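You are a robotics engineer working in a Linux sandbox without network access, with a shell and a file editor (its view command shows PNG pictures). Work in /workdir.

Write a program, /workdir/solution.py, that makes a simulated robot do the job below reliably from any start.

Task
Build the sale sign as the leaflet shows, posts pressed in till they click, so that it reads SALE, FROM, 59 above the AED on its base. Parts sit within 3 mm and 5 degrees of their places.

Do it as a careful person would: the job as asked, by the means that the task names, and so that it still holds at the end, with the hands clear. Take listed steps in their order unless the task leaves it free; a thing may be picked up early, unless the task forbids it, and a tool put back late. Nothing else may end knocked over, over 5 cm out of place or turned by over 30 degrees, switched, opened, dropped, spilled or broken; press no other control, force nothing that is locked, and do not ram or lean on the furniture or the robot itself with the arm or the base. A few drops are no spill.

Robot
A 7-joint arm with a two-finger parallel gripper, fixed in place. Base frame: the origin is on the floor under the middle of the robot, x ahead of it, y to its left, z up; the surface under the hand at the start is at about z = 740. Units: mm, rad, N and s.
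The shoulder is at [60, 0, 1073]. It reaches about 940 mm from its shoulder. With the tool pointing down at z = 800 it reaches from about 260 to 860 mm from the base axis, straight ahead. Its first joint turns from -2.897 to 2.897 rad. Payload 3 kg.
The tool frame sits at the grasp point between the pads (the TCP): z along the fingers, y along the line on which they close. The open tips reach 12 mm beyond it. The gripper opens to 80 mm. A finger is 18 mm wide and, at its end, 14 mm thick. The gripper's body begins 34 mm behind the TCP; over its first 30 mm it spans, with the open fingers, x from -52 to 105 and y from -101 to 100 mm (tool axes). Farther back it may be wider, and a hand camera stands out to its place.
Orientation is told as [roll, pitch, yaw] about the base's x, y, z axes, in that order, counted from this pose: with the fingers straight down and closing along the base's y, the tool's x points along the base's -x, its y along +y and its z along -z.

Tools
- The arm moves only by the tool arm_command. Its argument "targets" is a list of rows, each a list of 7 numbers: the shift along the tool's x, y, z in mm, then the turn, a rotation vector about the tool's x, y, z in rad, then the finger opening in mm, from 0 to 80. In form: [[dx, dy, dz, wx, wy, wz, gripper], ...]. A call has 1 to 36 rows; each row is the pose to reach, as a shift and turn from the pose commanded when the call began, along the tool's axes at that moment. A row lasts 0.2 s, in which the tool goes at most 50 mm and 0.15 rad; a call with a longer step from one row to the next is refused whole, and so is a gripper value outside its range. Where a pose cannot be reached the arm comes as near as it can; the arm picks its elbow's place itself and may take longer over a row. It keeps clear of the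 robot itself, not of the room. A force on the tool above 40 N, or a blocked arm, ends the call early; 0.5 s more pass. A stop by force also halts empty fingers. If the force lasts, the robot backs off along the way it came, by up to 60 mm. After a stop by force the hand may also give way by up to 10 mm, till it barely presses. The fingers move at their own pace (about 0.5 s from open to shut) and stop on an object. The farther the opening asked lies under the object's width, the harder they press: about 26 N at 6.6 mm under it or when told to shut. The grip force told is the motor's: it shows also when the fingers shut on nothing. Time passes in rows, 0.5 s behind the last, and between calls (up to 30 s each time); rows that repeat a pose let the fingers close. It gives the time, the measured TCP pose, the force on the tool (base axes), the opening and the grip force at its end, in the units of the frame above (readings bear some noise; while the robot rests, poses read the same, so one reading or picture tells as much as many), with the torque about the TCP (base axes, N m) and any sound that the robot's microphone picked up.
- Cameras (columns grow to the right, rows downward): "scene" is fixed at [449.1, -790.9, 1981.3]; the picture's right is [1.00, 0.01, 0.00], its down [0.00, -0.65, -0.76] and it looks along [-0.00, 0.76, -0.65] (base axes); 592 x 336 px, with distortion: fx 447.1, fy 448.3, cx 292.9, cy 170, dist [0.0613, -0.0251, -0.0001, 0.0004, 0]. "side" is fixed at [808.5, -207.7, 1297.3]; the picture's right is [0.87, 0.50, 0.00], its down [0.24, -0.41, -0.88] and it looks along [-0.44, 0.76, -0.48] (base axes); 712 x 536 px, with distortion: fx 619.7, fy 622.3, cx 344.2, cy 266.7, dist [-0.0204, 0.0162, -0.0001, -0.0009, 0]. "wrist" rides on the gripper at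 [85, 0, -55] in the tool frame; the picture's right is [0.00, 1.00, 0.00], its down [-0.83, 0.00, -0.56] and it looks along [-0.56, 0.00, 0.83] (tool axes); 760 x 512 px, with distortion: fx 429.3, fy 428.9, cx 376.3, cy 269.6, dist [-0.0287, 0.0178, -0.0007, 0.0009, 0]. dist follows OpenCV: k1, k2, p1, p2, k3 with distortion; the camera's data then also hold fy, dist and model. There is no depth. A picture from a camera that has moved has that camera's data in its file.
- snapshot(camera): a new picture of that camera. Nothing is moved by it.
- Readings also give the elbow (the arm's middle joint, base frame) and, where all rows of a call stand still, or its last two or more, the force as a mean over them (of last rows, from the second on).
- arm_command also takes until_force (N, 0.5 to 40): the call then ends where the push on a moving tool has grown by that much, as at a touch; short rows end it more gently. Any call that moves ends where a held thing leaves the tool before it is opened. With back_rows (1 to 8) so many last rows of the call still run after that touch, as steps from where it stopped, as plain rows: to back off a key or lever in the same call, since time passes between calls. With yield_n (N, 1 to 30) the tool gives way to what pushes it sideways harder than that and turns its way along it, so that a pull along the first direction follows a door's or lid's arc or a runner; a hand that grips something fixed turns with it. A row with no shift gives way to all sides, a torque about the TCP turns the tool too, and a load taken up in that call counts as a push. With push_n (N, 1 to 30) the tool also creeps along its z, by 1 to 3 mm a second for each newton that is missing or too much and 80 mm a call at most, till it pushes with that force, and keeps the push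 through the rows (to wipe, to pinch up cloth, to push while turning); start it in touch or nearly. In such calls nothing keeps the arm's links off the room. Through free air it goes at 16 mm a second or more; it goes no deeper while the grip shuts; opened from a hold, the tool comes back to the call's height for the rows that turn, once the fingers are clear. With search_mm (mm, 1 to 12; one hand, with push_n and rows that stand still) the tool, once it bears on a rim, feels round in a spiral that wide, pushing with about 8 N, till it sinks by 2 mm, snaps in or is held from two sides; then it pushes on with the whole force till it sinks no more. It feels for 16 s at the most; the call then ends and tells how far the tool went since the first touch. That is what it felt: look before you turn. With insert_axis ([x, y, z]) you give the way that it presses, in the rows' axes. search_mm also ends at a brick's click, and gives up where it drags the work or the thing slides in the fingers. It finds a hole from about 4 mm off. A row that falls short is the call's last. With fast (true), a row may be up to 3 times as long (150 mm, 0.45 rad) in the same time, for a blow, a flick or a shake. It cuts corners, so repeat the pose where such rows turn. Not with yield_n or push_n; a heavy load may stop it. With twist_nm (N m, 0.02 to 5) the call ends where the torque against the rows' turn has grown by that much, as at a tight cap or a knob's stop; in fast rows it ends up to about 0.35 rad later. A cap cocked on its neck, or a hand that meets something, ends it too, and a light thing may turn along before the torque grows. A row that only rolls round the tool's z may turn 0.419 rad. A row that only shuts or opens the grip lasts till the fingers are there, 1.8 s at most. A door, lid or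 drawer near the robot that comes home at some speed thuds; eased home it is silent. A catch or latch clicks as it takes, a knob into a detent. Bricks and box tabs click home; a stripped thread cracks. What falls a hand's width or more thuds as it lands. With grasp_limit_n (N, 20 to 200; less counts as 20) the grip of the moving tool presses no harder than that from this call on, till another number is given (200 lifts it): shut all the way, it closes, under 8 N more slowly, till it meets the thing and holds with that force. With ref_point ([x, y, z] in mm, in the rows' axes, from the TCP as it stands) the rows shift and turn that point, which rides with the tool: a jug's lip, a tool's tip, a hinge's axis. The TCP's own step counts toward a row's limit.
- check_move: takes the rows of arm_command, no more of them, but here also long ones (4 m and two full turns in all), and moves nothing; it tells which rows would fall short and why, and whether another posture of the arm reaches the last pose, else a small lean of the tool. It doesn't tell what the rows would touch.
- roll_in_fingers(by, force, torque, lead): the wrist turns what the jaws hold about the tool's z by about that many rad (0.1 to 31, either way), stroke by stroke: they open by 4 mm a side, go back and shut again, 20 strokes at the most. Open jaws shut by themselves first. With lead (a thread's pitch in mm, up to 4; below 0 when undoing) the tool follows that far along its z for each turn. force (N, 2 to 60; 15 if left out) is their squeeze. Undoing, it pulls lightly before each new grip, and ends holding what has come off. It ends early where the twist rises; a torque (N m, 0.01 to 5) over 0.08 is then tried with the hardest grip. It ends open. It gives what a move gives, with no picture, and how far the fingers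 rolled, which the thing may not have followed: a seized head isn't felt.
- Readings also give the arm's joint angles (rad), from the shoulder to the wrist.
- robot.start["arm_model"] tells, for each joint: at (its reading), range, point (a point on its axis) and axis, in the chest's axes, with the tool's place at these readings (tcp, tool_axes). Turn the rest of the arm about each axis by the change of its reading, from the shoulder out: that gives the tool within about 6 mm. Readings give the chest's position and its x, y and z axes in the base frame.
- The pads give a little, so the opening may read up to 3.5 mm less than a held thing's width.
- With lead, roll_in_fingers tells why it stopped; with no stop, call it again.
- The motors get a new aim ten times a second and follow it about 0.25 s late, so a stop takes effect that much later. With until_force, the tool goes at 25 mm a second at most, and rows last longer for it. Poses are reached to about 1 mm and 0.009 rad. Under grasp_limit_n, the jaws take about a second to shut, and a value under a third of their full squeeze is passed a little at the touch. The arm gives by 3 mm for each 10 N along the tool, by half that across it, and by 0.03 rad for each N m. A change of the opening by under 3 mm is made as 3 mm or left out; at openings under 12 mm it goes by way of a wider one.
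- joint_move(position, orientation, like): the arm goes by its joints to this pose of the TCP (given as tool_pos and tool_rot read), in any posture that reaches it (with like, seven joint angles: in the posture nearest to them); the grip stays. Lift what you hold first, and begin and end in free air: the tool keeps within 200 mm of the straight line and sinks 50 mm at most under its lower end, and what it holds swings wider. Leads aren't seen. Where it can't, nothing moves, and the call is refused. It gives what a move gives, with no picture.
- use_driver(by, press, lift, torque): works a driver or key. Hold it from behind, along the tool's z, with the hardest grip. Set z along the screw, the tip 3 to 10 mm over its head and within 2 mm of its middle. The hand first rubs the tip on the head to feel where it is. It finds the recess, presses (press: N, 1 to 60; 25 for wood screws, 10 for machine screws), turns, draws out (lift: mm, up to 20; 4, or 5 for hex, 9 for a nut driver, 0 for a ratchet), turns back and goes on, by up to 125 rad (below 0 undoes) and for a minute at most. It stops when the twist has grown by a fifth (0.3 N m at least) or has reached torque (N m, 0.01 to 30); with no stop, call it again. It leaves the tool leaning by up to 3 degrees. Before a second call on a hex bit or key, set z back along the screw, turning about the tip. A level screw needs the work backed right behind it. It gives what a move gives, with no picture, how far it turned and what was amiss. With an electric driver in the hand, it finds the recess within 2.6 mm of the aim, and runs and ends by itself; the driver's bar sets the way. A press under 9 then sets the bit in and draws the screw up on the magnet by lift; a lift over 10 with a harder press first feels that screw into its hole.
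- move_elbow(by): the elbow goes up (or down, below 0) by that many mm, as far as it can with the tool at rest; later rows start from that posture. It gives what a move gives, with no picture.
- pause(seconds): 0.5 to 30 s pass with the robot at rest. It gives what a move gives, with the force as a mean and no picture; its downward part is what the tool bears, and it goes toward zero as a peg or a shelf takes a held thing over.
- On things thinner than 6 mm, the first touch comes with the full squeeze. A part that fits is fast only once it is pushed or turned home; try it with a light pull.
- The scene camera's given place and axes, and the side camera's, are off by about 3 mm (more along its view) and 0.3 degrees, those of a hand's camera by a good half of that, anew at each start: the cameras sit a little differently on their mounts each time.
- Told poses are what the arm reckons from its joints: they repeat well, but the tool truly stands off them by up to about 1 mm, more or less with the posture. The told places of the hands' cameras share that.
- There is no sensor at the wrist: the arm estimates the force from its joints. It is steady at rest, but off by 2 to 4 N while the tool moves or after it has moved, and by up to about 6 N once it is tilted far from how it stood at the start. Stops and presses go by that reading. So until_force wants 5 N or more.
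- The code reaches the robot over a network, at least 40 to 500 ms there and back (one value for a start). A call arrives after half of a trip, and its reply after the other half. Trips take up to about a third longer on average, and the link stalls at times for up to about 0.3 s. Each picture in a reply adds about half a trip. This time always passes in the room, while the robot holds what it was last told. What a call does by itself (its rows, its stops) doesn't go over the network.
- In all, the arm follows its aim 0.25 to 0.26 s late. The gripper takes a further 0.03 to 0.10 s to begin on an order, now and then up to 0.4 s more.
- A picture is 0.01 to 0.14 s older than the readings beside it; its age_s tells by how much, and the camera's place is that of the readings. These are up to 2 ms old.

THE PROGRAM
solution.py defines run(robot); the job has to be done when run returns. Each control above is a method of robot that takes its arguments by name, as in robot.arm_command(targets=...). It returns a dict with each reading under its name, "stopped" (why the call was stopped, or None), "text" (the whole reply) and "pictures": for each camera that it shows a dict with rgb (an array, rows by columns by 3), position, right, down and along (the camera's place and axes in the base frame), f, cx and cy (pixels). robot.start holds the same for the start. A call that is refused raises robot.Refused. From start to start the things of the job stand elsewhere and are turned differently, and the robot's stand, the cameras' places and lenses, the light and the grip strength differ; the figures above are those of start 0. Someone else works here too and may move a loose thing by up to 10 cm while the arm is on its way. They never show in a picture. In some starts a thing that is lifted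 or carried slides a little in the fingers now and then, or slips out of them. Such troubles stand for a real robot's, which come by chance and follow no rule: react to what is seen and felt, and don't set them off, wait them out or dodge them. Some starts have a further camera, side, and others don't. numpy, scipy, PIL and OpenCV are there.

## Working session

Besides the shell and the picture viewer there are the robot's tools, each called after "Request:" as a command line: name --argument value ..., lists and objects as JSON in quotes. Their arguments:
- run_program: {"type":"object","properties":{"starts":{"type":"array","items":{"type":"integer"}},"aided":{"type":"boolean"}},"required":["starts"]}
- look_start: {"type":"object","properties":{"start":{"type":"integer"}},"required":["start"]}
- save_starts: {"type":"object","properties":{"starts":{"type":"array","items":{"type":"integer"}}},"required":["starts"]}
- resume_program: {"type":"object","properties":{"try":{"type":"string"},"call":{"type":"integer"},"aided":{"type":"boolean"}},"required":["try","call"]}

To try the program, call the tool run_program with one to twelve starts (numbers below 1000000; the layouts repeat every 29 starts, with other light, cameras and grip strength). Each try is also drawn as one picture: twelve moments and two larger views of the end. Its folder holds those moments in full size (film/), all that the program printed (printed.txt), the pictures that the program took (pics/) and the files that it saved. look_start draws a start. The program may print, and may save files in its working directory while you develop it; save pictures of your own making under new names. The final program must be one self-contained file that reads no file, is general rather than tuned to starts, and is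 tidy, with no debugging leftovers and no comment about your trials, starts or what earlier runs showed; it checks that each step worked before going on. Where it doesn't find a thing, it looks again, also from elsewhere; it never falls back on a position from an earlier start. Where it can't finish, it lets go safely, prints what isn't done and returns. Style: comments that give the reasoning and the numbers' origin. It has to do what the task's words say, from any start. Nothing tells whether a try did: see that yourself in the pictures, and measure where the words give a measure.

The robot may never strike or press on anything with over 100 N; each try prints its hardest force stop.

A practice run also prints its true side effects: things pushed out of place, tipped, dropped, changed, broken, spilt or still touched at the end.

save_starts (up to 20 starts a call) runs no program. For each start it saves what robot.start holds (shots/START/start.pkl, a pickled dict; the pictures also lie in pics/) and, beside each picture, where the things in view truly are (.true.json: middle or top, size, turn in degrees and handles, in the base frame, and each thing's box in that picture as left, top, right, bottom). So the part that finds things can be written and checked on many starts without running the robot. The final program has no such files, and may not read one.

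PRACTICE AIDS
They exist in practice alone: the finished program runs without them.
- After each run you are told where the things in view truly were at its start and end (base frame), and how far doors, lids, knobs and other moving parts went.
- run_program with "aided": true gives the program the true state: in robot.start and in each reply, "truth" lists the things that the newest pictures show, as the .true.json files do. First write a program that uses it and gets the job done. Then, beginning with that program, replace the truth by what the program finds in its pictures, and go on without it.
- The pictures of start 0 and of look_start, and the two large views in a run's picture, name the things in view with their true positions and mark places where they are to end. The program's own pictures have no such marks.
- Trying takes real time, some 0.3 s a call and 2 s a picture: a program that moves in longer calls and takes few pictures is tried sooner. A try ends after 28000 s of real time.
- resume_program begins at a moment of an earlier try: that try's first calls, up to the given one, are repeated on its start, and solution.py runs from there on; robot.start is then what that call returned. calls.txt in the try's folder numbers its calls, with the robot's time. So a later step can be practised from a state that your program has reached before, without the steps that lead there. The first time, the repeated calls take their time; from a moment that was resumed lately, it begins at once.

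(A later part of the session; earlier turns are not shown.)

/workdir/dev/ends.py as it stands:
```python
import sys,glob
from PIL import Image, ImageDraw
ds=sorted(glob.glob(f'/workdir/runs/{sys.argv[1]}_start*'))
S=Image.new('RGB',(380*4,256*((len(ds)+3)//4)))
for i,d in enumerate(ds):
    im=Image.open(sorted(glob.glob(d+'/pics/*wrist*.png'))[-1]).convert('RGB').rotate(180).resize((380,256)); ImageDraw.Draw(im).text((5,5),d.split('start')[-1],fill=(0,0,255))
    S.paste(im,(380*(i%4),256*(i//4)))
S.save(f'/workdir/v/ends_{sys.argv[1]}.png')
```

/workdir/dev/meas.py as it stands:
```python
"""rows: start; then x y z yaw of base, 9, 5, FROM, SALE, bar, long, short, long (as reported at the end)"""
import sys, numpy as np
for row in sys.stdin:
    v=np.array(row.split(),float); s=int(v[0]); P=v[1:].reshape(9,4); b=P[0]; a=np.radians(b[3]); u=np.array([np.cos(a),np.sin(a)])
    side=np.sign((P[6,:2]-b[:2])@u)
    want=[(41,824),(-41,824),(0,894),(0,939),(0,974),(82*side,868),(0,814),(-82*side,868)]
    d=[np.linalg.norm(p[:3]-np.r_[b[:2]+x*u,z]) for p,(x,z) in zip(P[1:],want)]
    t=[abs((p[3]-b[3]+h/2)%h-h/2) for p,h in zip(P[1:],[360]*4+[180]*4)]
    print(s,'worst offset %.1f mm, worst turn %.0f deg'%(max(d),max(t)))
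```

View /workdir/v/ends_065.png

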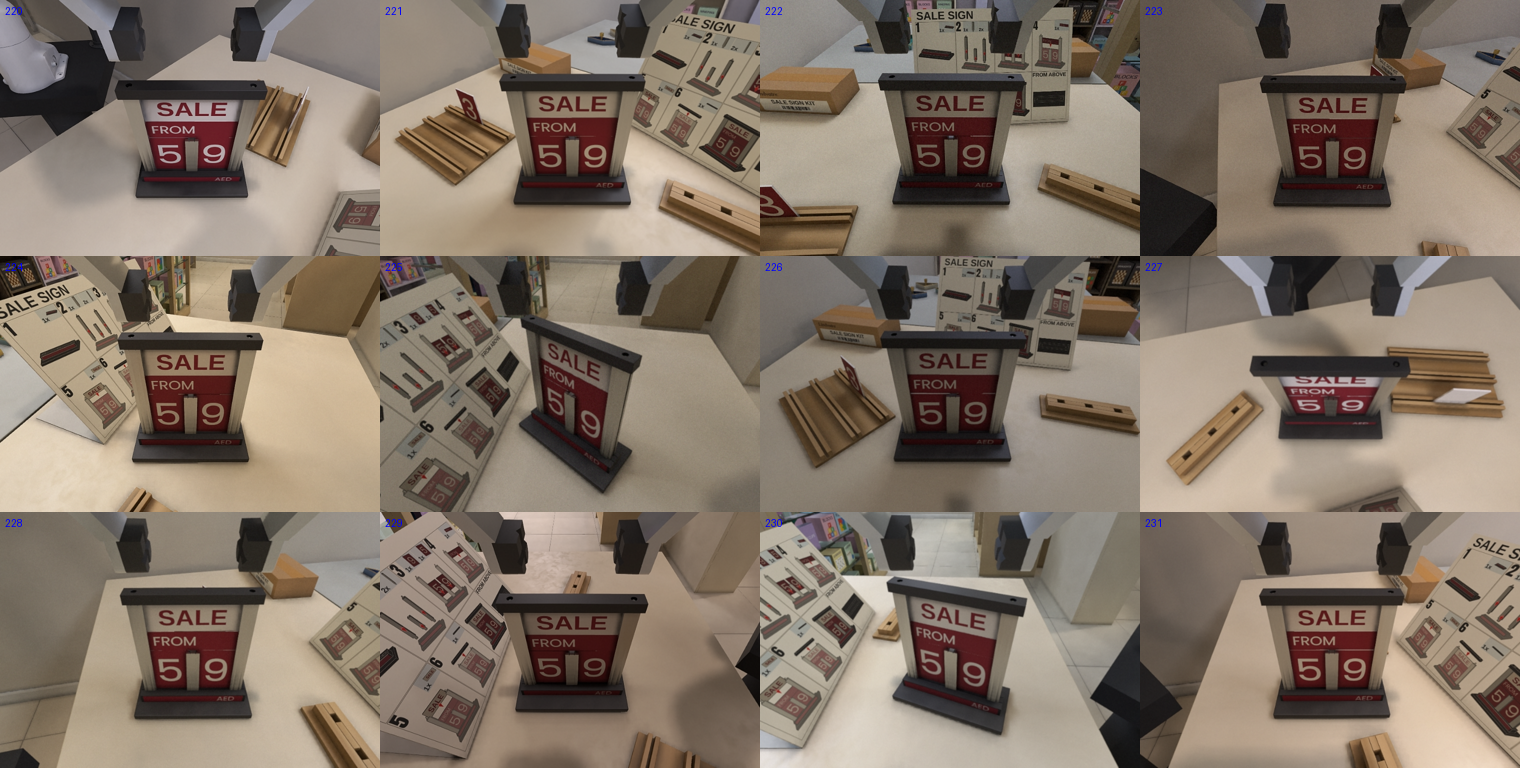

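Request:
run_program --starts '[206,232,233,234,235,236,237,238,239,240,241,242]'

```text
start 206: the program ran to its end; ended at 515 s after 296 calls; force stops 0; side effects: none; picture: runs/066_start206/film.png
truly, at the start (base frame, mm): sign base middle [508.0, 559.0, 757.0], turned 42.0 degrees; number nine card middle [281.0, 832.0, 798.0], turned -40.0 degrees; number five card middle [411.0, 723.0, 798.0], turned -40.0 degrees; red word strip middle [274.0, 675.0, 768.0], turned -40.0 degrees; white word strip middle [312.0, 721.0, 773.0], turned -40.0 degrees; black top bar middle [527.0, 333.0, 748.0], turned -30.0 degrees; long post middle [693.0, 424.0, 862.0], turned -52.0 degrees; short post middle [656.0, 471.0, 809.0], turned -52.0 degrees; long post middle [730.0, 377.0, 862.0], turned -52.0 degrees; number three card middle [346.0, 778.0, 798.0], turned -40.0 degrees; card rack middle [306.0, 730.0, 751.0], turned -40.0 degrees
truly, at the end (base frame, mm): sign base middle [495.0, 548.0, 757.0], turned 42.0 degrees; number nine card middle [525.0, 575.0, 824.0], turned 42.0 degrees; number five card middle [465.0, 520.0, 824.0], turned 42.0 degrees; red word strip middle [495.0, 547.0, 894.0], turned 42.0 degrees; white word strip middle [496.0, 548.0, 939.0], turned 42.0 degrees; black top bar middle [495.0, 548.0, 974.0], turned -138.0 degrees; long post middle [435.0, 493.0, 868.0], turned 42.0 degrees; short post middle [495.0, 548.0, 814.0], turned -138.0 degrees; long post middle [556.0, 602.0, 868.0], turned -138.0 degrees; post holder middle [694.0, 425.0, 754.0], turned -52.0 degrees; sale sign leaflet middle [657.0, 745.0, 873.0], turned -47.0 degrees
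The short post has shifted in the fingers, so it is set down and taken anew.
The second long post has shifted in the fingers, so it is set down and taken anew.
The sign is built.

start 232: the program ran to its end; ended at 511 s after 272 calls; force stops 0; side effects: none; picture: runs/066_start232/film.png
truly, at the start (base frame, mm): sign base middle [337.0, 422.0, 757.0], turned 48.0 degrees; number nine card middle [284.0, 840.0, 798.0], turned -28.0 degrees; number five card middle [433.0, 759.0, 798.0], turned -28.0 degrees; red word strip middle [308.0, 684.0, 768.0], turned -28.0 degrees; white word strip middle [337.0, 737.0, 773.0], turned -28.0 degrees; black top bar middle [407.0, 265.0, 748.0], turned -11.0 degrees; long post middle [638.0, 362.0, 862.0], turned -20.0 degrees; short post middle [581.0, 383.0, 809.0], turned -20.0 degrees; long post middle [694.0, 342.0, 862.0], turned -20.0 degrees
truly, at the end (base frame, mm): sign base middle [337.0, 422.0, 757.0], turned 48.0 degrees; number nine card middle [364.0, 452.0, 824.0], turned 47.0 degrees; number five card middle [310.0, 391.0, 824.0], turned 48.0 degrees; red word strip middle [337.0, 422.0, 894.0], turned 48.0 degrees; white word strip middle [337.0, 422.0, 939.0], turned 48.0 degrees; black top bar middle [338.0, 422.0, 974.0], turned 48.0 degrees; long post middle [392.0, 483.0, 868.0], turned 48.0 degrees; short post middle [337.0, 422.0, 814.0], turned 48.0 degrees; long post middle [283.0, 361.0, 868.0], turned 48.0 degrees; post holder middle [638.0, 362.0, 754.0], turned -20.0 degrees
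The sign is built.

start 233: the program ran to its end; ended at 471 s after 247 calls; force stops 0; side effects: none; picture: runs/066_start233/film.png
truly, at the start (base frame, mm): sign base middle [435.0, 387.0, 757.0], turned -172.0 degrees; number nine card middle [227.0, 773.0, 798.0], turned -13.0 degrees; number five card middle [393.0, 736.0, 798.0], turned -13.0 degrees; red word strip middle [292.0, 631.0, 768.0], turned -13.0 degrees; white word strip middle [306.0, 689.0, 773.0], turned -13.0 degrees; black top bar middle [572.0, 537.0, 748.0], turned 119.0 degrees; long post middle [713.0, 281.0, 862.0], turned -76.0 degrees; short post middle [699.0, 339.0, 809.0], turned -76.0 degrees; long post middle [727.0, 223.0, 862.0], turned -76.0 degrees
truly, at the end (base frame, mm): sign base middle [434.0, 387.0, 757.0], turned -171.0 degrees; number nine card middle [393.0, 381.0, 824.0], turned -172.0 degrees; number five card middle [475.0, 393.0, 824.0], turned -171.0 degrees; red word strip middle [435.0, 387.0, 894.0], turned -171.0 degrees; white word strip middle [435.0, 387.0, 939.0], turned -171.0 degrees; black top bar middle [435.0, 387.0, 974.0], turned 9.0 degrees; long post middle [515.0, 399.0, 868.0], turned 9.0 degrees; short post middle [434.0, 387.0, 814.0], turned 8.0 degrees; long post middle [354.0, 375.0, 868.0], turned -171.0 degrees; number three card middle [310.0, 754.0, 798.0], turned -13.0 degrees; card rack middle [296.0, 693.0, 751.0], turned -13.0 degrees
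The sign is built.

start 234: the program ran to its end; ended at 459 s after 289 calls; force stops 0; side effects: none; picture: runs/066_start234/film.png
truly, at the start (base frame, mm): sign base middle [386.0, 454.0, 757.0], turned -79.0 degrees; number nine card middle [237.0, 832.0, 798.0], turned -38.0 degrees; number five card middle [370.0, 727.0, 798.0], turned -38.0 degrees; red word strip middle [234.0, 675.0, 768.0], turned -38.0 degrees; white word strip middle [271.0, 722.0, 773.0], turned -38.0 degrees; black top bar middle [701.0, 601.0, 748.0], turned 147.0 degrees; long post middle [676.0, 370.0, 862.0], turned -74.0 degrees; short post middle [660.0, 428.0, 809.0], turned -74.0 degrees; long post middle [693.0, 312.0, 862.0], turned -74.0 degrees; card rack middle [265.0, 730.0, 751.0], turned -38.0 degrees
truly, at the end (base frame, mm): sign base middle [386.0, 454.0, 757.0], turned -79.0 degrees; number nine card middle [394.0, 414.0, 824.0], turned -79.0 degrees; number five card middle [378.0, 495.0, 824.0], turned -79.0 degrees; red word strip middle [386.0, 455.0, 894.0], turned -79.0 degrees; white word strip middle [386.0, 455.0, 939.0], turned -79.0 degrees; black top bar middle [386.0, 454.0, 974.0], turned -79.0 degrees; long post middle [401.0, 374.0, 868.0], turned 101.0 degrees; short post middle [386.0, 454.0, 814.0], turned -79.0 degrees; long post middle [370.0, 534.0, 868.0], turned 101.0 degrees
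The sign is built.

start 235: the program ran to its end; ended at 638 s after 381 calls; force stops 0; side effects: none; picture: runs/066_start235/film.png
truly, at the start (base frame, mm): sign base middle [508.0, 560.0, 757.0], turned 42.0 degrees; number nine card middle [281.0, 832.0, 798.0], turned -40.0 degrees; number five card middle [411.0, 723.0, 798.0], turned -40.0 degrees; red word strip middle [273.0, 675.0, 768.0], turned -40.0 degrees; white word strip middle [312.0, 721.0, 773.0], turned -40.0 degrees; black top bar middle [527.0, 333.0, 748.0], turned -30.0 degrees; long post middle [693.0, 424.0, 862.0], turned -52.0 degrees; short post middle [656.0, 472.0, 809.0], turned -52.0 degrees; long post middle [730.0, 377.0, 862.0], turned -52.0 degrees
truly, at the end (base frame, mm): sign base middle [497.0, 549.0, 757.0], turned 42.0 degrees; number nine card middle [527.0, 576.0, 824.0], turned 42.0 degrees; number five card middle [467.0, 521.0, 824.0], turned 42.0 degrees; red word strip middle [497.0, 548.0, 894.0], turned 42.0 degrees; white word strip middle [497.0, 549.0, 939.0], turned 42.0 degrees; black top bar middle [497.0, 548.0, 974.0], turned -137.0 degrees; long post middle [437.0, 494.0, 868.0], turned 43.0 degrees; short post middle [497.0, 549.0, 814.0], turned -137.0 degrees; long post middle [557.0, 603.0, 868.0], turned -137.0 degrees; post holder middle [693.0, 424.0, 754.0], turned -52.0 degrees; sale sign leaflet middle [656.0, 745.0, 873.0], turned -47.0 degrees
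The 5 has shifted in the fingers, so it is set down and taken anew.
Trying again: the fingers missed the 9.
The sign is built.

start 236: the program ran to its end; ended at 509 s after 238 calls; force stops 0; side effects: none; picture: runs/066_start236/film.png
truly, at the start (base frame, mm): sign base middle [507.0, 499.0, 757.0], turned 148.0 degrees; number nine card middle [128.0, 687.0, 798.0], turned -17.0 degrees; number five card middle [290.0, 636.0, 798.0], turned -17.0 degrees; red word strip middle [181.0, 539.0, 768.0], turned -17.0 degrees; white word strip middle [199.0, 597.0, 773.0], turned -17.0 degrees; black top bar middle [581.0, 177.0, 748.0], turned -72.0 degrees; long post middle [730.0, 374.0, 862.0], turned -38.0 degrees; short post middle [683.0, 411.0, 809.0], turned -38.0 degrees; long post middle [777.0, 336.0, 862.0], turned -38.0 degrees; card rack middle [191.0, 602.0, 751.0], turned -17.0 degrees; number three card middle [209.0, 662.0, 798.0], turned -17.0 degrees
truly, at the end (base frame, mm): sign base middle [507.0, 499.0, 757.0], turned 148.0 degrees; number nine card middle [472.0, 521.0, 824.0], turned 148.0 degrees; number five card middle [542.0, 478.0, 824.0], turned 148.0 degrees; red word strip middle [507.0, 499.0, 894.0], turned 148.0 degrees; white word strip middle [507.0, 499.0, 939.0], turned 148.0 degrees; black top bar middle [507.0, 499.0, 974.0], turned 148.0 degrees; long post middle [576.0, 456.0, 868.0], turned -32.0 degrees; short post middle [507.0, 499.0, 814.0], turned -32.0 degrees; long post middle [438.0, 543.0, 867.0], turned 148.0 degrees; sale sign leaflet middle [780.0, 607.0, 873.0], turned -50.0 degrees
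The sign is built.

start 237: the program ran to its end; ended at 462 s after 261 calls; force stops 0; side effects: none; picture: runs/066_start237/film.png
truly, at the start (base frame, mm): sign base middle [389.0, 493.0, 757.0], turned -129.0 degrees; number nine card middle [187.0, 745.0, 798.0], turned -54.0 degrees; number five card middle [286.0, 607.0, 798.0], turned -54.0 degrees; red word strip middle [141.0, 595.0, 768.0], turned -54.0 degrees; white word strip middle [190.0, 630.0, 773.0], turned -54.0 degrees; black top bar middle [576.0, 605.0, 748.0], turned 91.0 degrees; long post middle [529.0, 333.0, 862.0], turned -72.0 degrees; short post middle [510.0, 390.0, 809.0], turned -72.0 degrees; long post middle [548.0, 276.0, 862.0], turned -72.0 degrees; post holder middle [529.0, 333.0, 754.0], turned -72.0 degrees; number three card middle [237.0, 676.0, 798.0], turned -54.0 degrees
truly, at the end (base frame, mm): sign base middle [389.0, 493.0, 757.0], turned -129.0 degrees; number nine card middle [364.0, 462.0, 824.0], turned -129.0 degrees; number five card middle [415.0, 524.0, 824.0], turned -129.0 degrees; red word strip middle [390.0, 493.0, 894.0], turned -129.0 degrees; white word strip middle [389.0, 493.0, 939.0], turned -130.0 degrees; black top bar middle [389.0, 493.0, 974.0], turned 51.0 degrees; long post middle [338.0, 430.0, 868.0], turned -130.0 degrees; short post middle [389.0, 493.0, 814.0], turned -129.0 degrees; long post middle [441.0, 556.0, 868.0], turned 51.0 degrees; number three card middle [237.0, 676.0, 798.0], turned -54.0 degrees; card rack middle [187.0, 640.0, 751.0], turned -54.0 degrees
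The first long post has shifted in the fingers, so it is set down and taken anew.
The sign is built.

start 238: the program ran to its end; ended at 514 s after 273 calls; force stops 0; side effects: none; picture: runs/066_start238/film.png
truly, at the start (base frame, mm): sign base middle [369.0, 413.0, 757.0], turned -108.0 degrees; number nine card middle [111.0, 781.0, 798.0], turned -16.0 degrees; number five card middle [274.0, 735.0, 798.0], turned -16.0 degrees; red word strip middle [168.0, 635.0, 768.0], turned -16.0 degrees; white word strip middle [185.0, 692.0, 773.0], turned -16.0 degrees; black top bar middle [523.0, 216.0, 748.0], turned 64.0 degrees; long post middle [641.0, 492.0, 862.0], turned -32.0 degrees; short post middle [590.0, 524.0, 809.0], turned -32.0 degrees; long post middle [691.0, 461.0, 862.0], turned -32.0 degrees
truly, at the end (base frame, mm): sign base middle [369.0, 413.0, 757.0], turned -108.0 degrees; number nine card middle [357.0, 374.0, 824.0], turned -108.0 degrees; number five card middle [382.0, 452.0, 824.0], turned -108.0 degrees; red word strip middle [370.0, 413.0, 894.0], turned -108.0 degrees; white word strip middle [370.0, 414.0, 939.0], turned -108.0 degrees; black top bar middle [370.0, 413.0, 974.0], turned -108.0 degrees; long post middle [394.0, 491.0, 868.0], turned 73.0 degrees; short post middle [369.0, 413.0, 814.0], turned 72.0 degrees; long post middle [345.0, 335.0, 868.0], turned 73.0 degrees; number three card middle [193.0, 758.0, 798.0], turned -16.0 degrees; card rack middle [176.0, 698.0, 751.0], turned -16.0 degrees
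Trying again: the short post slipped out of the fingers.
Trying again: the top bar has shifted in the fingers.
The sign is built.

start 239: the program ran to its end; ended at 515 s after 306 calls; force stops 0; side effects: none; picture: runs/066_start239/film.png
truly, at the start (base frame, mm): sign base middle [436.0, 387.0, 757.0], turned -127.0 degrees; number nine card middle [276.0, 711.0, 798.0], turned -20.0 degrees; number five card middle [436.0, 653.0, 798.0], turned -20.0 degrees; red word strip middle [323.0, 561.0, 768.0], turned -20.0 degrees; white word strip middle [343.0, 618.0, 773.0], turned -20.0 degrees; black top bar middle [676.0, 261.0, 748.0], turned -49.0 degrees; long post middle [749.0, 345.0, 862.0], turned -21.0 degrees; short post middle [693.0, 367.0, 809.0], turned -21.0 degrees; long post middle [805.0, 323.0, 862.0], turned -21.0 degrees; number three card middle [356.0, 682.0, 798.0], turned -20.0 degrees; card rack middle [335.0, 623.0, 751.0], turned -20.0 degrees
truly, at the end (base frame, mm): sign base middle [436.0, 387.0, 757.0], turned -127.0 degrees; number nine card middle [411.0, 354.0, 824.0], turned -128.0 degrees; number five card middle [461.0, 419.0, 824.0], turned -128.0 degrees; red word strip middle [436.0, 387.0, 894.0], turned -127.0 degrees; white word strip middle [436.0, 387.0, 939.0], turned -127.0 degrees; black top bar middle [436.0, 387.0, 974.0], turned -128.0 degrees; long post middle [486.0, 452.0, 868.0], turned -127.0 degrees; short post middle [436.0, 387.0, 814.0], turned 53.0 degrees; long post middle [386.0, 322.0, 868.0], turned -127.0 degrees; number three card middle [356.0, 681.0, 798.0], turned -20.0 degrees; card rack middle [334.0, 622.0, 751.0], turned -20.0 degrees
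The short post has shifted in the fingers, so it is set down and taken anew.
The 5 has shifted in the fingers, so it is set down and taken anew.
Trying again: the top bar slipped out of the fingers.
Trying again: the top bar has shifted in the fingers.
The sign is built.

start 240: the program ran to its end; ended at 526 s after 279 calls; force stops 0; side effects: none; picture: runs/066_start240/film.png
truly, at the start (base frame, mm): sign base middle [435.0, 482.0, 757.0], turned 108.0 degrees; number nine card middle [160.0, 843.0, 798.0], turned -34.0 degrees; number five card middle [301.0, 748.0, 798.0], turned -34.0 degrees; red word strip middle [169.0, 686.0, 768.0], turned -34.0 degrees; white word strip middle [202.0, 736.0, 773.0], turned -34.0 degrees; black top bar middle [569.0, 591.0, 748.0], turned -52.0 degrees; long post middle [663.0, 370.0, 862.0], turned -49.0 degrees; short post middle [624.0, 416.0, 809.0], turned -49.0 degrees; long post middle [702.0, 324.0, 862.0], turned -49.0 degrees; post holder middle [663.0, 370.0, 754.0], turned -49.0 degrees
truly, at the end (base frame, mm): sign base middle [435.0, 482.0, 757.0], turned 108.0 degrees; number nine card middle [422.0, 521.0, 824.0], turned 108.0 degrees; number five card middle [448.0, 444.0, 824.0], turned 108.0 degrees; red word strip middle [435.0, 482.0, 894.0], turned 108.0 degrees; white word strip middle [435.0, 482.0, 939.0], turned 109.0 degrees; black top bar middle [436.0, 482.0, 974.0], turned -72.0 degrees; long post middle [461.0, 405.0, 868.0], turned 109.0 degrees; short post middle [435.0, 482.0, 814.0], turned -72.0 degrees; long post middle [409.0, 560.0, 868.0], turned 109.0 degrees; sale sign leaflet middle [720.0, 733.0, 873.0], turned -52.0 degrees; post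 holder middle [663.0, 370.0, 754.0], turned -50.0 degrees
The 5 has shifted in the fingers, so it is set down and taken anew.
The sign is built.

start 241: the program ran to its end; ended at 436 s after 279 calls; force stops 0; side effects: none; picture: runs/066_start241/film.png
truly, at the start (base frame, mm): sign base middle [416.0, 340.0, 757.0], turned -54.0 degrees; number nine card middle [312.0, 830.0, 798.0], turned -38.0 degrees; number five card middle [447.0, 726.0, 798.0], turned -38.0 degrees; red word strip middle [311.0, 673.0, 768.0], turned -38.0 degrees; white word strip middle [348.0, 720.0, 773.0], turned -38.0 degrees; black top bar middle [530.0, 486.0, 748.0], turned -66.0 degrees; long post middle [662.0, 292.0, 862.0], turned -35.0 degrees; short post middle [614.0, 326.0, 809.0], turned -35.0 degrees; long post middle [711.0, 257.0, 862.0], turned -35.0 degrees; card rack middle [342.0, 728.0, 751.0], turned -38.0 degrees
truly, at the end (base frame, mm): sign base middle [416.0, 340.0, 757.0], turned -54.0 degrees; number nine card middle [440.0, 307.0, 824.0], turned -55.0 degrees; number five card middle [392.0, 373.0, 824.0], turned -54.0 degrees; red word strip middle [416.0, 341.0, 894.0], turned -54.0 degrees; white word strip middle [416.0, 341.0, 939.0], turned -54.0 degrees; black top bar middle [416.0, 341.0, 974.0], turned -54.0 degrees; long post middle [369.0, 406.0, 868.0], turned 125.0 degrees; short post middle [416.0, 340.0, 814.0], turned 126.0 degrees; long post middle [464.0, 274.0, 868.0], turned -54.0 degrees
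The FROM has shifted in the fingers, so it is set down and taken anew.
The sign is built.

start 242: the program ran to its end; ended at 406 s after 237 calls; force stops 0; side effects: none; picture: runs/066_start242/film.png
truly, at the start (base frame, mm): sign base middle [393.0, 443.0, 757.0], turned -145.0 degrees; number nine card middle [279.0, 773.0, 798.0], turned -61.0 degrees; number five card middle [362.0, 625.0, 798.0], turned -61.0 degrees; red word strip middle [216.0, 629.0, 768.0], turned -61.0 degrees; white word strip middle [269.0, 659.0, 773.0], turned -61.0 degrees; black top bar middle [524.0, 278.0, 748.0], turned 118.0 degrees; long post middle [662.0, 402.0, 862.0], turned -40.0 degrees; short post middle [616.0, 441.0, 809.0], turned -40.0 degrees; long post middle [708.0, 364.0, 862.0], turned -40.0 degrees; number three card middle [321.0, 699.0, 798.0], turned -61.0 degrees; card rack middle [266.0, 668.0, 751.0], turned -61.0 degrees
truly, at the end (base frame, mm): sign base middle [393.0, 443.0, 757.0], turned -145.0 degrees; number nine card middle [359.0, 419.0, 824.0], turned -145.0 degrees; number five card middle [426.0, 466.0, 824.0], turned -145.0 degrees; red word strip middle [393.0, 442.0, 894.0], turned -145.0 degrees; white word strip middle [392.0, 443.0, 939.0], turned -145.0 degrees; black top bar middle [393.0, 443.0, 974.0], turned -145.0 degrees; long post middle [460.0, 489.0, 868.0], turned -145.0 degrees; short post middle [393.0, 443.0, 814.0], turned 35.0 degrees; long post middle [326.0, 396.0, 868.0], turned -145.0 degrees; number three card middle [320.0, 699.0, 798.0], turned -61.0 degrees; card rack middle [265.0, 668.0, 751.0], turned -60.0 degrees
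The sign is built.
```

```bash
cd /workdir && python dev/meas.py <<'E'
206 495 548 757 42 525 575 824 42 465 520 824 42 495 547 894 42 496 548 939 42 495 548 974 -138 435 493 868 42 495 548 814 -138 556 602 868 -138
232 337 422 757 48 364 452 824 47 310 391 824 48 337 422 894 48 337 422 939 48 338 422 974 48 392 483 868 48 337 422 814 48 283 361 868 48
233 434 387 757 -171 393 381 824 -172 475 393 824 -171 435 387 894 -171 435 387 939 -171 435 387 974 9 515 399 868 9 434 387 814 8 354 375 868 -171
234 386 454 757 -79 394 414 824 -79 378 495 824 -79 386 455 894 -79 386 455 939 -79 386 454 974 -79 401 374 868 101 386 454 814 -79 370 534 868 101
235 497 549 757 42 527 576 824 42 467 521 824 42 497 548 894 42 497 549 939 42 497 548 974 -137 437 494 868 43 497 549 814 -137 557 603 868 -137
236 507 499 757 148 472 521 824 148 542 478 824 148 507 499 894 148 507 499 939 148 507 499 974 148 576 456 868 -32 507 499 814 -32 438 543 867 148
237 389 493 757 -129 364 462 824 -129 415 524 824 -129 390 493 894 -129 389 493 939 -130 389 493 974 51 338 430 868 -130 389 493 814 -129 441 556 868 51
238 369 413 757 -108 357 374 824 -108 382 452 824 -108 370 413 894 -108 370 414 939 -108 370 413 974 -108 394 491 868 73 369 413 814 72 345 335 868 73
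239 436 387 757 -127 411 354 824 -128 461 419 824 -128 436 387 894 -127 436 387 939 -127 436 387 974 -128 486 452 868 -127 436 387 814 53 386 322 868 -127
240 435 482 757 108 422 521 824 108 448 444 824 108 435 482 894 108 435 482 939 109 436 482 974 -72 461 405 868 109 435 482 814 -72 409 560 868 109
241 416 340 757 -54 440 307 824 -55 392 373 824 -54 416 341 894 -54 416 341 939 -54 416 341 974 -54 369 406 868 125 416 340 814 126 464 274 868 -54
242 393 443 757 -145 359 419 824 -145 426 466 824 -145 393 442 894 -145 392 443 939 -145 393 443 974 -145 460 489 868 -145 393 443 814 35 326 396 868 -145
E
python dev/ends.py 066; md5sum solution.py runs/064_start208/solution.py runs/066_start242/solution.py
echo slipped:; grep -l "slipped out" runs/06[456]_start*/printed.txt; echo shifted:; grep -l "shifted" runs/06[456]_start*/printed.txt | wc -l; cat runs/06[456]_start*/printed.txt | sort | uniq -c | sort -rn
grep -n -i "start [0-9]\|trial\|earlier run\|debug\|truth\|open(\|pickle\|TODO" solution.py; sed -n 1,30p solution.py
```

```text
206 worst offset 1.0 mm, worst turn 0 deg
232 worst offset 1.0 mm, worst turn 1 deg
233 worst offset 1.3 mm, worst turn 1 deg
234 worst offset 1.0 mm, worst turn 0 deg
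235 worst offset 1.3 mm, worst turn 1 deg
236 worst offset 1.3 mm, worst turn 0 deg
237 worst offset 1.2 mm, worst turn 1 deg
238 worst offset 1.4 mm, worst turn 1 deg
239 worst offset 0.8 mm, worst turn 1 deg
240 worst offset 1.2 mm, worst turn 1 deg
241 worst offset 1.2 mm, worst turn 1 deg
242 worst offset 1.0 mm, worst turn 0 deg
aa47d560d991794e1cab8f08540ceba8  solution.py
aa47d560d991794e1cab8f08540ceba8  runs/064_start208/solution.py
aa47d560d991794e1cab8f08540ceba8  runs/066_start242/solution.py
slipped:
runs/064_start213/printed.txt
runs/064_start218/printed.txt
runs/065_start229/printed.txt
runs/066_start238/printed.txt
runs/066_start239/printed.txt
shifted:
13
     36 The sign is built.
      5 Trying again: the top bar has shifted in the fingers.
      4 The second long post has shifted in the fingers, so it is set down and taken anew.
      3 The 5 has shifted in the fingers, so it is set down and taken anew.
      2 Trying again: the top bar slipped out of the fingers.
      2 The short post has shifted in the fingers, so it is set down and taken anew.
      2 The first long post has shifted in the fingers, so it is set down and taken anew.
      1 Trying again: the short post slipped out of the fingers.
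      1 Trying again: the second long post slipped out of the fingers.
      1 Trying again: the first long post slipped out of the fingers.
      1 Trying again: the fingers missed the 9.
      1 Trying again: the FROM has shifted in the fingers.
      1 Trying again: the 5 slipped out of the fingers.
      1 The FROM has shifted in the fingers, so it is set down and taken anew.
      1 The 9 has shifted in the fingers, so it is set down and taken anew.
641:def in_the_open(points, things):
658:            fits = (length < LONG + 15) & in_the_open(ends.mean(1), things)
"""Builds the sale sign: three posts, the cards 5 and 9, FROM, SALE and the top bar, in the leaflet's order.

All is found with the wrist camera, by laying box models of the things over the edges in its
pictures. Each part is measured again before it is taken, in the hand, and over its place; it is
then lowered by feel. A post counts as in once it clicks, a card or the bar once it is seen in
the sign. What is out of reach is slid nearer; what has moved, slipped or fallen is looked for
and taken anew. Lengths are in mm, angles in rad, forces in N.
"""

import contextlib
import dataclasses
import functools
import itertools
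import warnings

import cv2
import numpy as np
from scipy.spatial.transform import Rotation

# ----------------------------------------------------------------------------
# Rigid poses (4 x 4 matrices)
# ----------------------------------------------------------------------------

UP = np.array([0.0, 0.0, 1.0])
FINGERS_DOWN = np.diag([-1.0, 1.0, -1.0])   # the tool's axes at roll = pitch = yaw = 0
inv = np.linalg.inv
norm = np.linalg.norm


def pose(position=(0, 0, 0), axes=None):
```

View /workdir/v/ends_066.png

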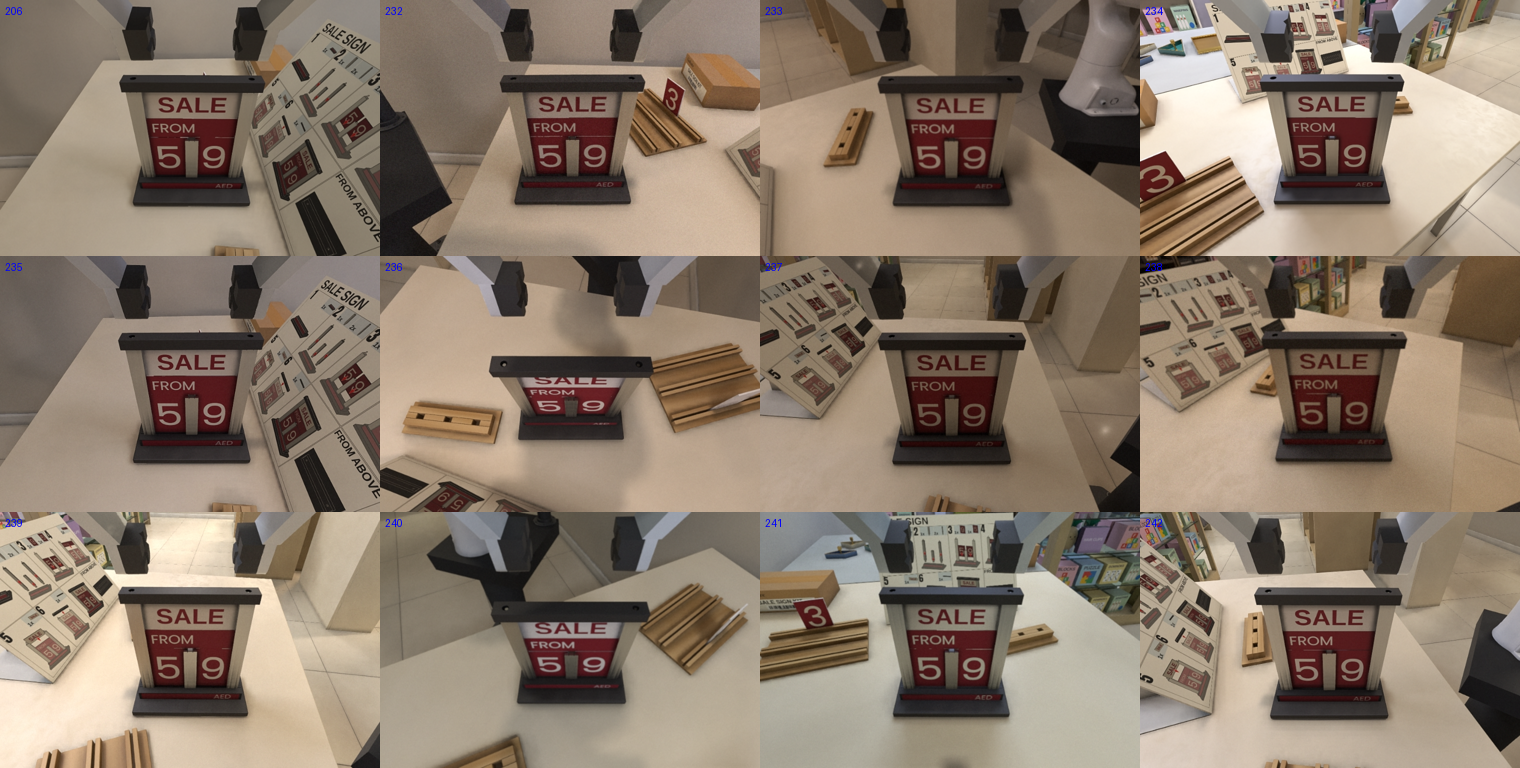

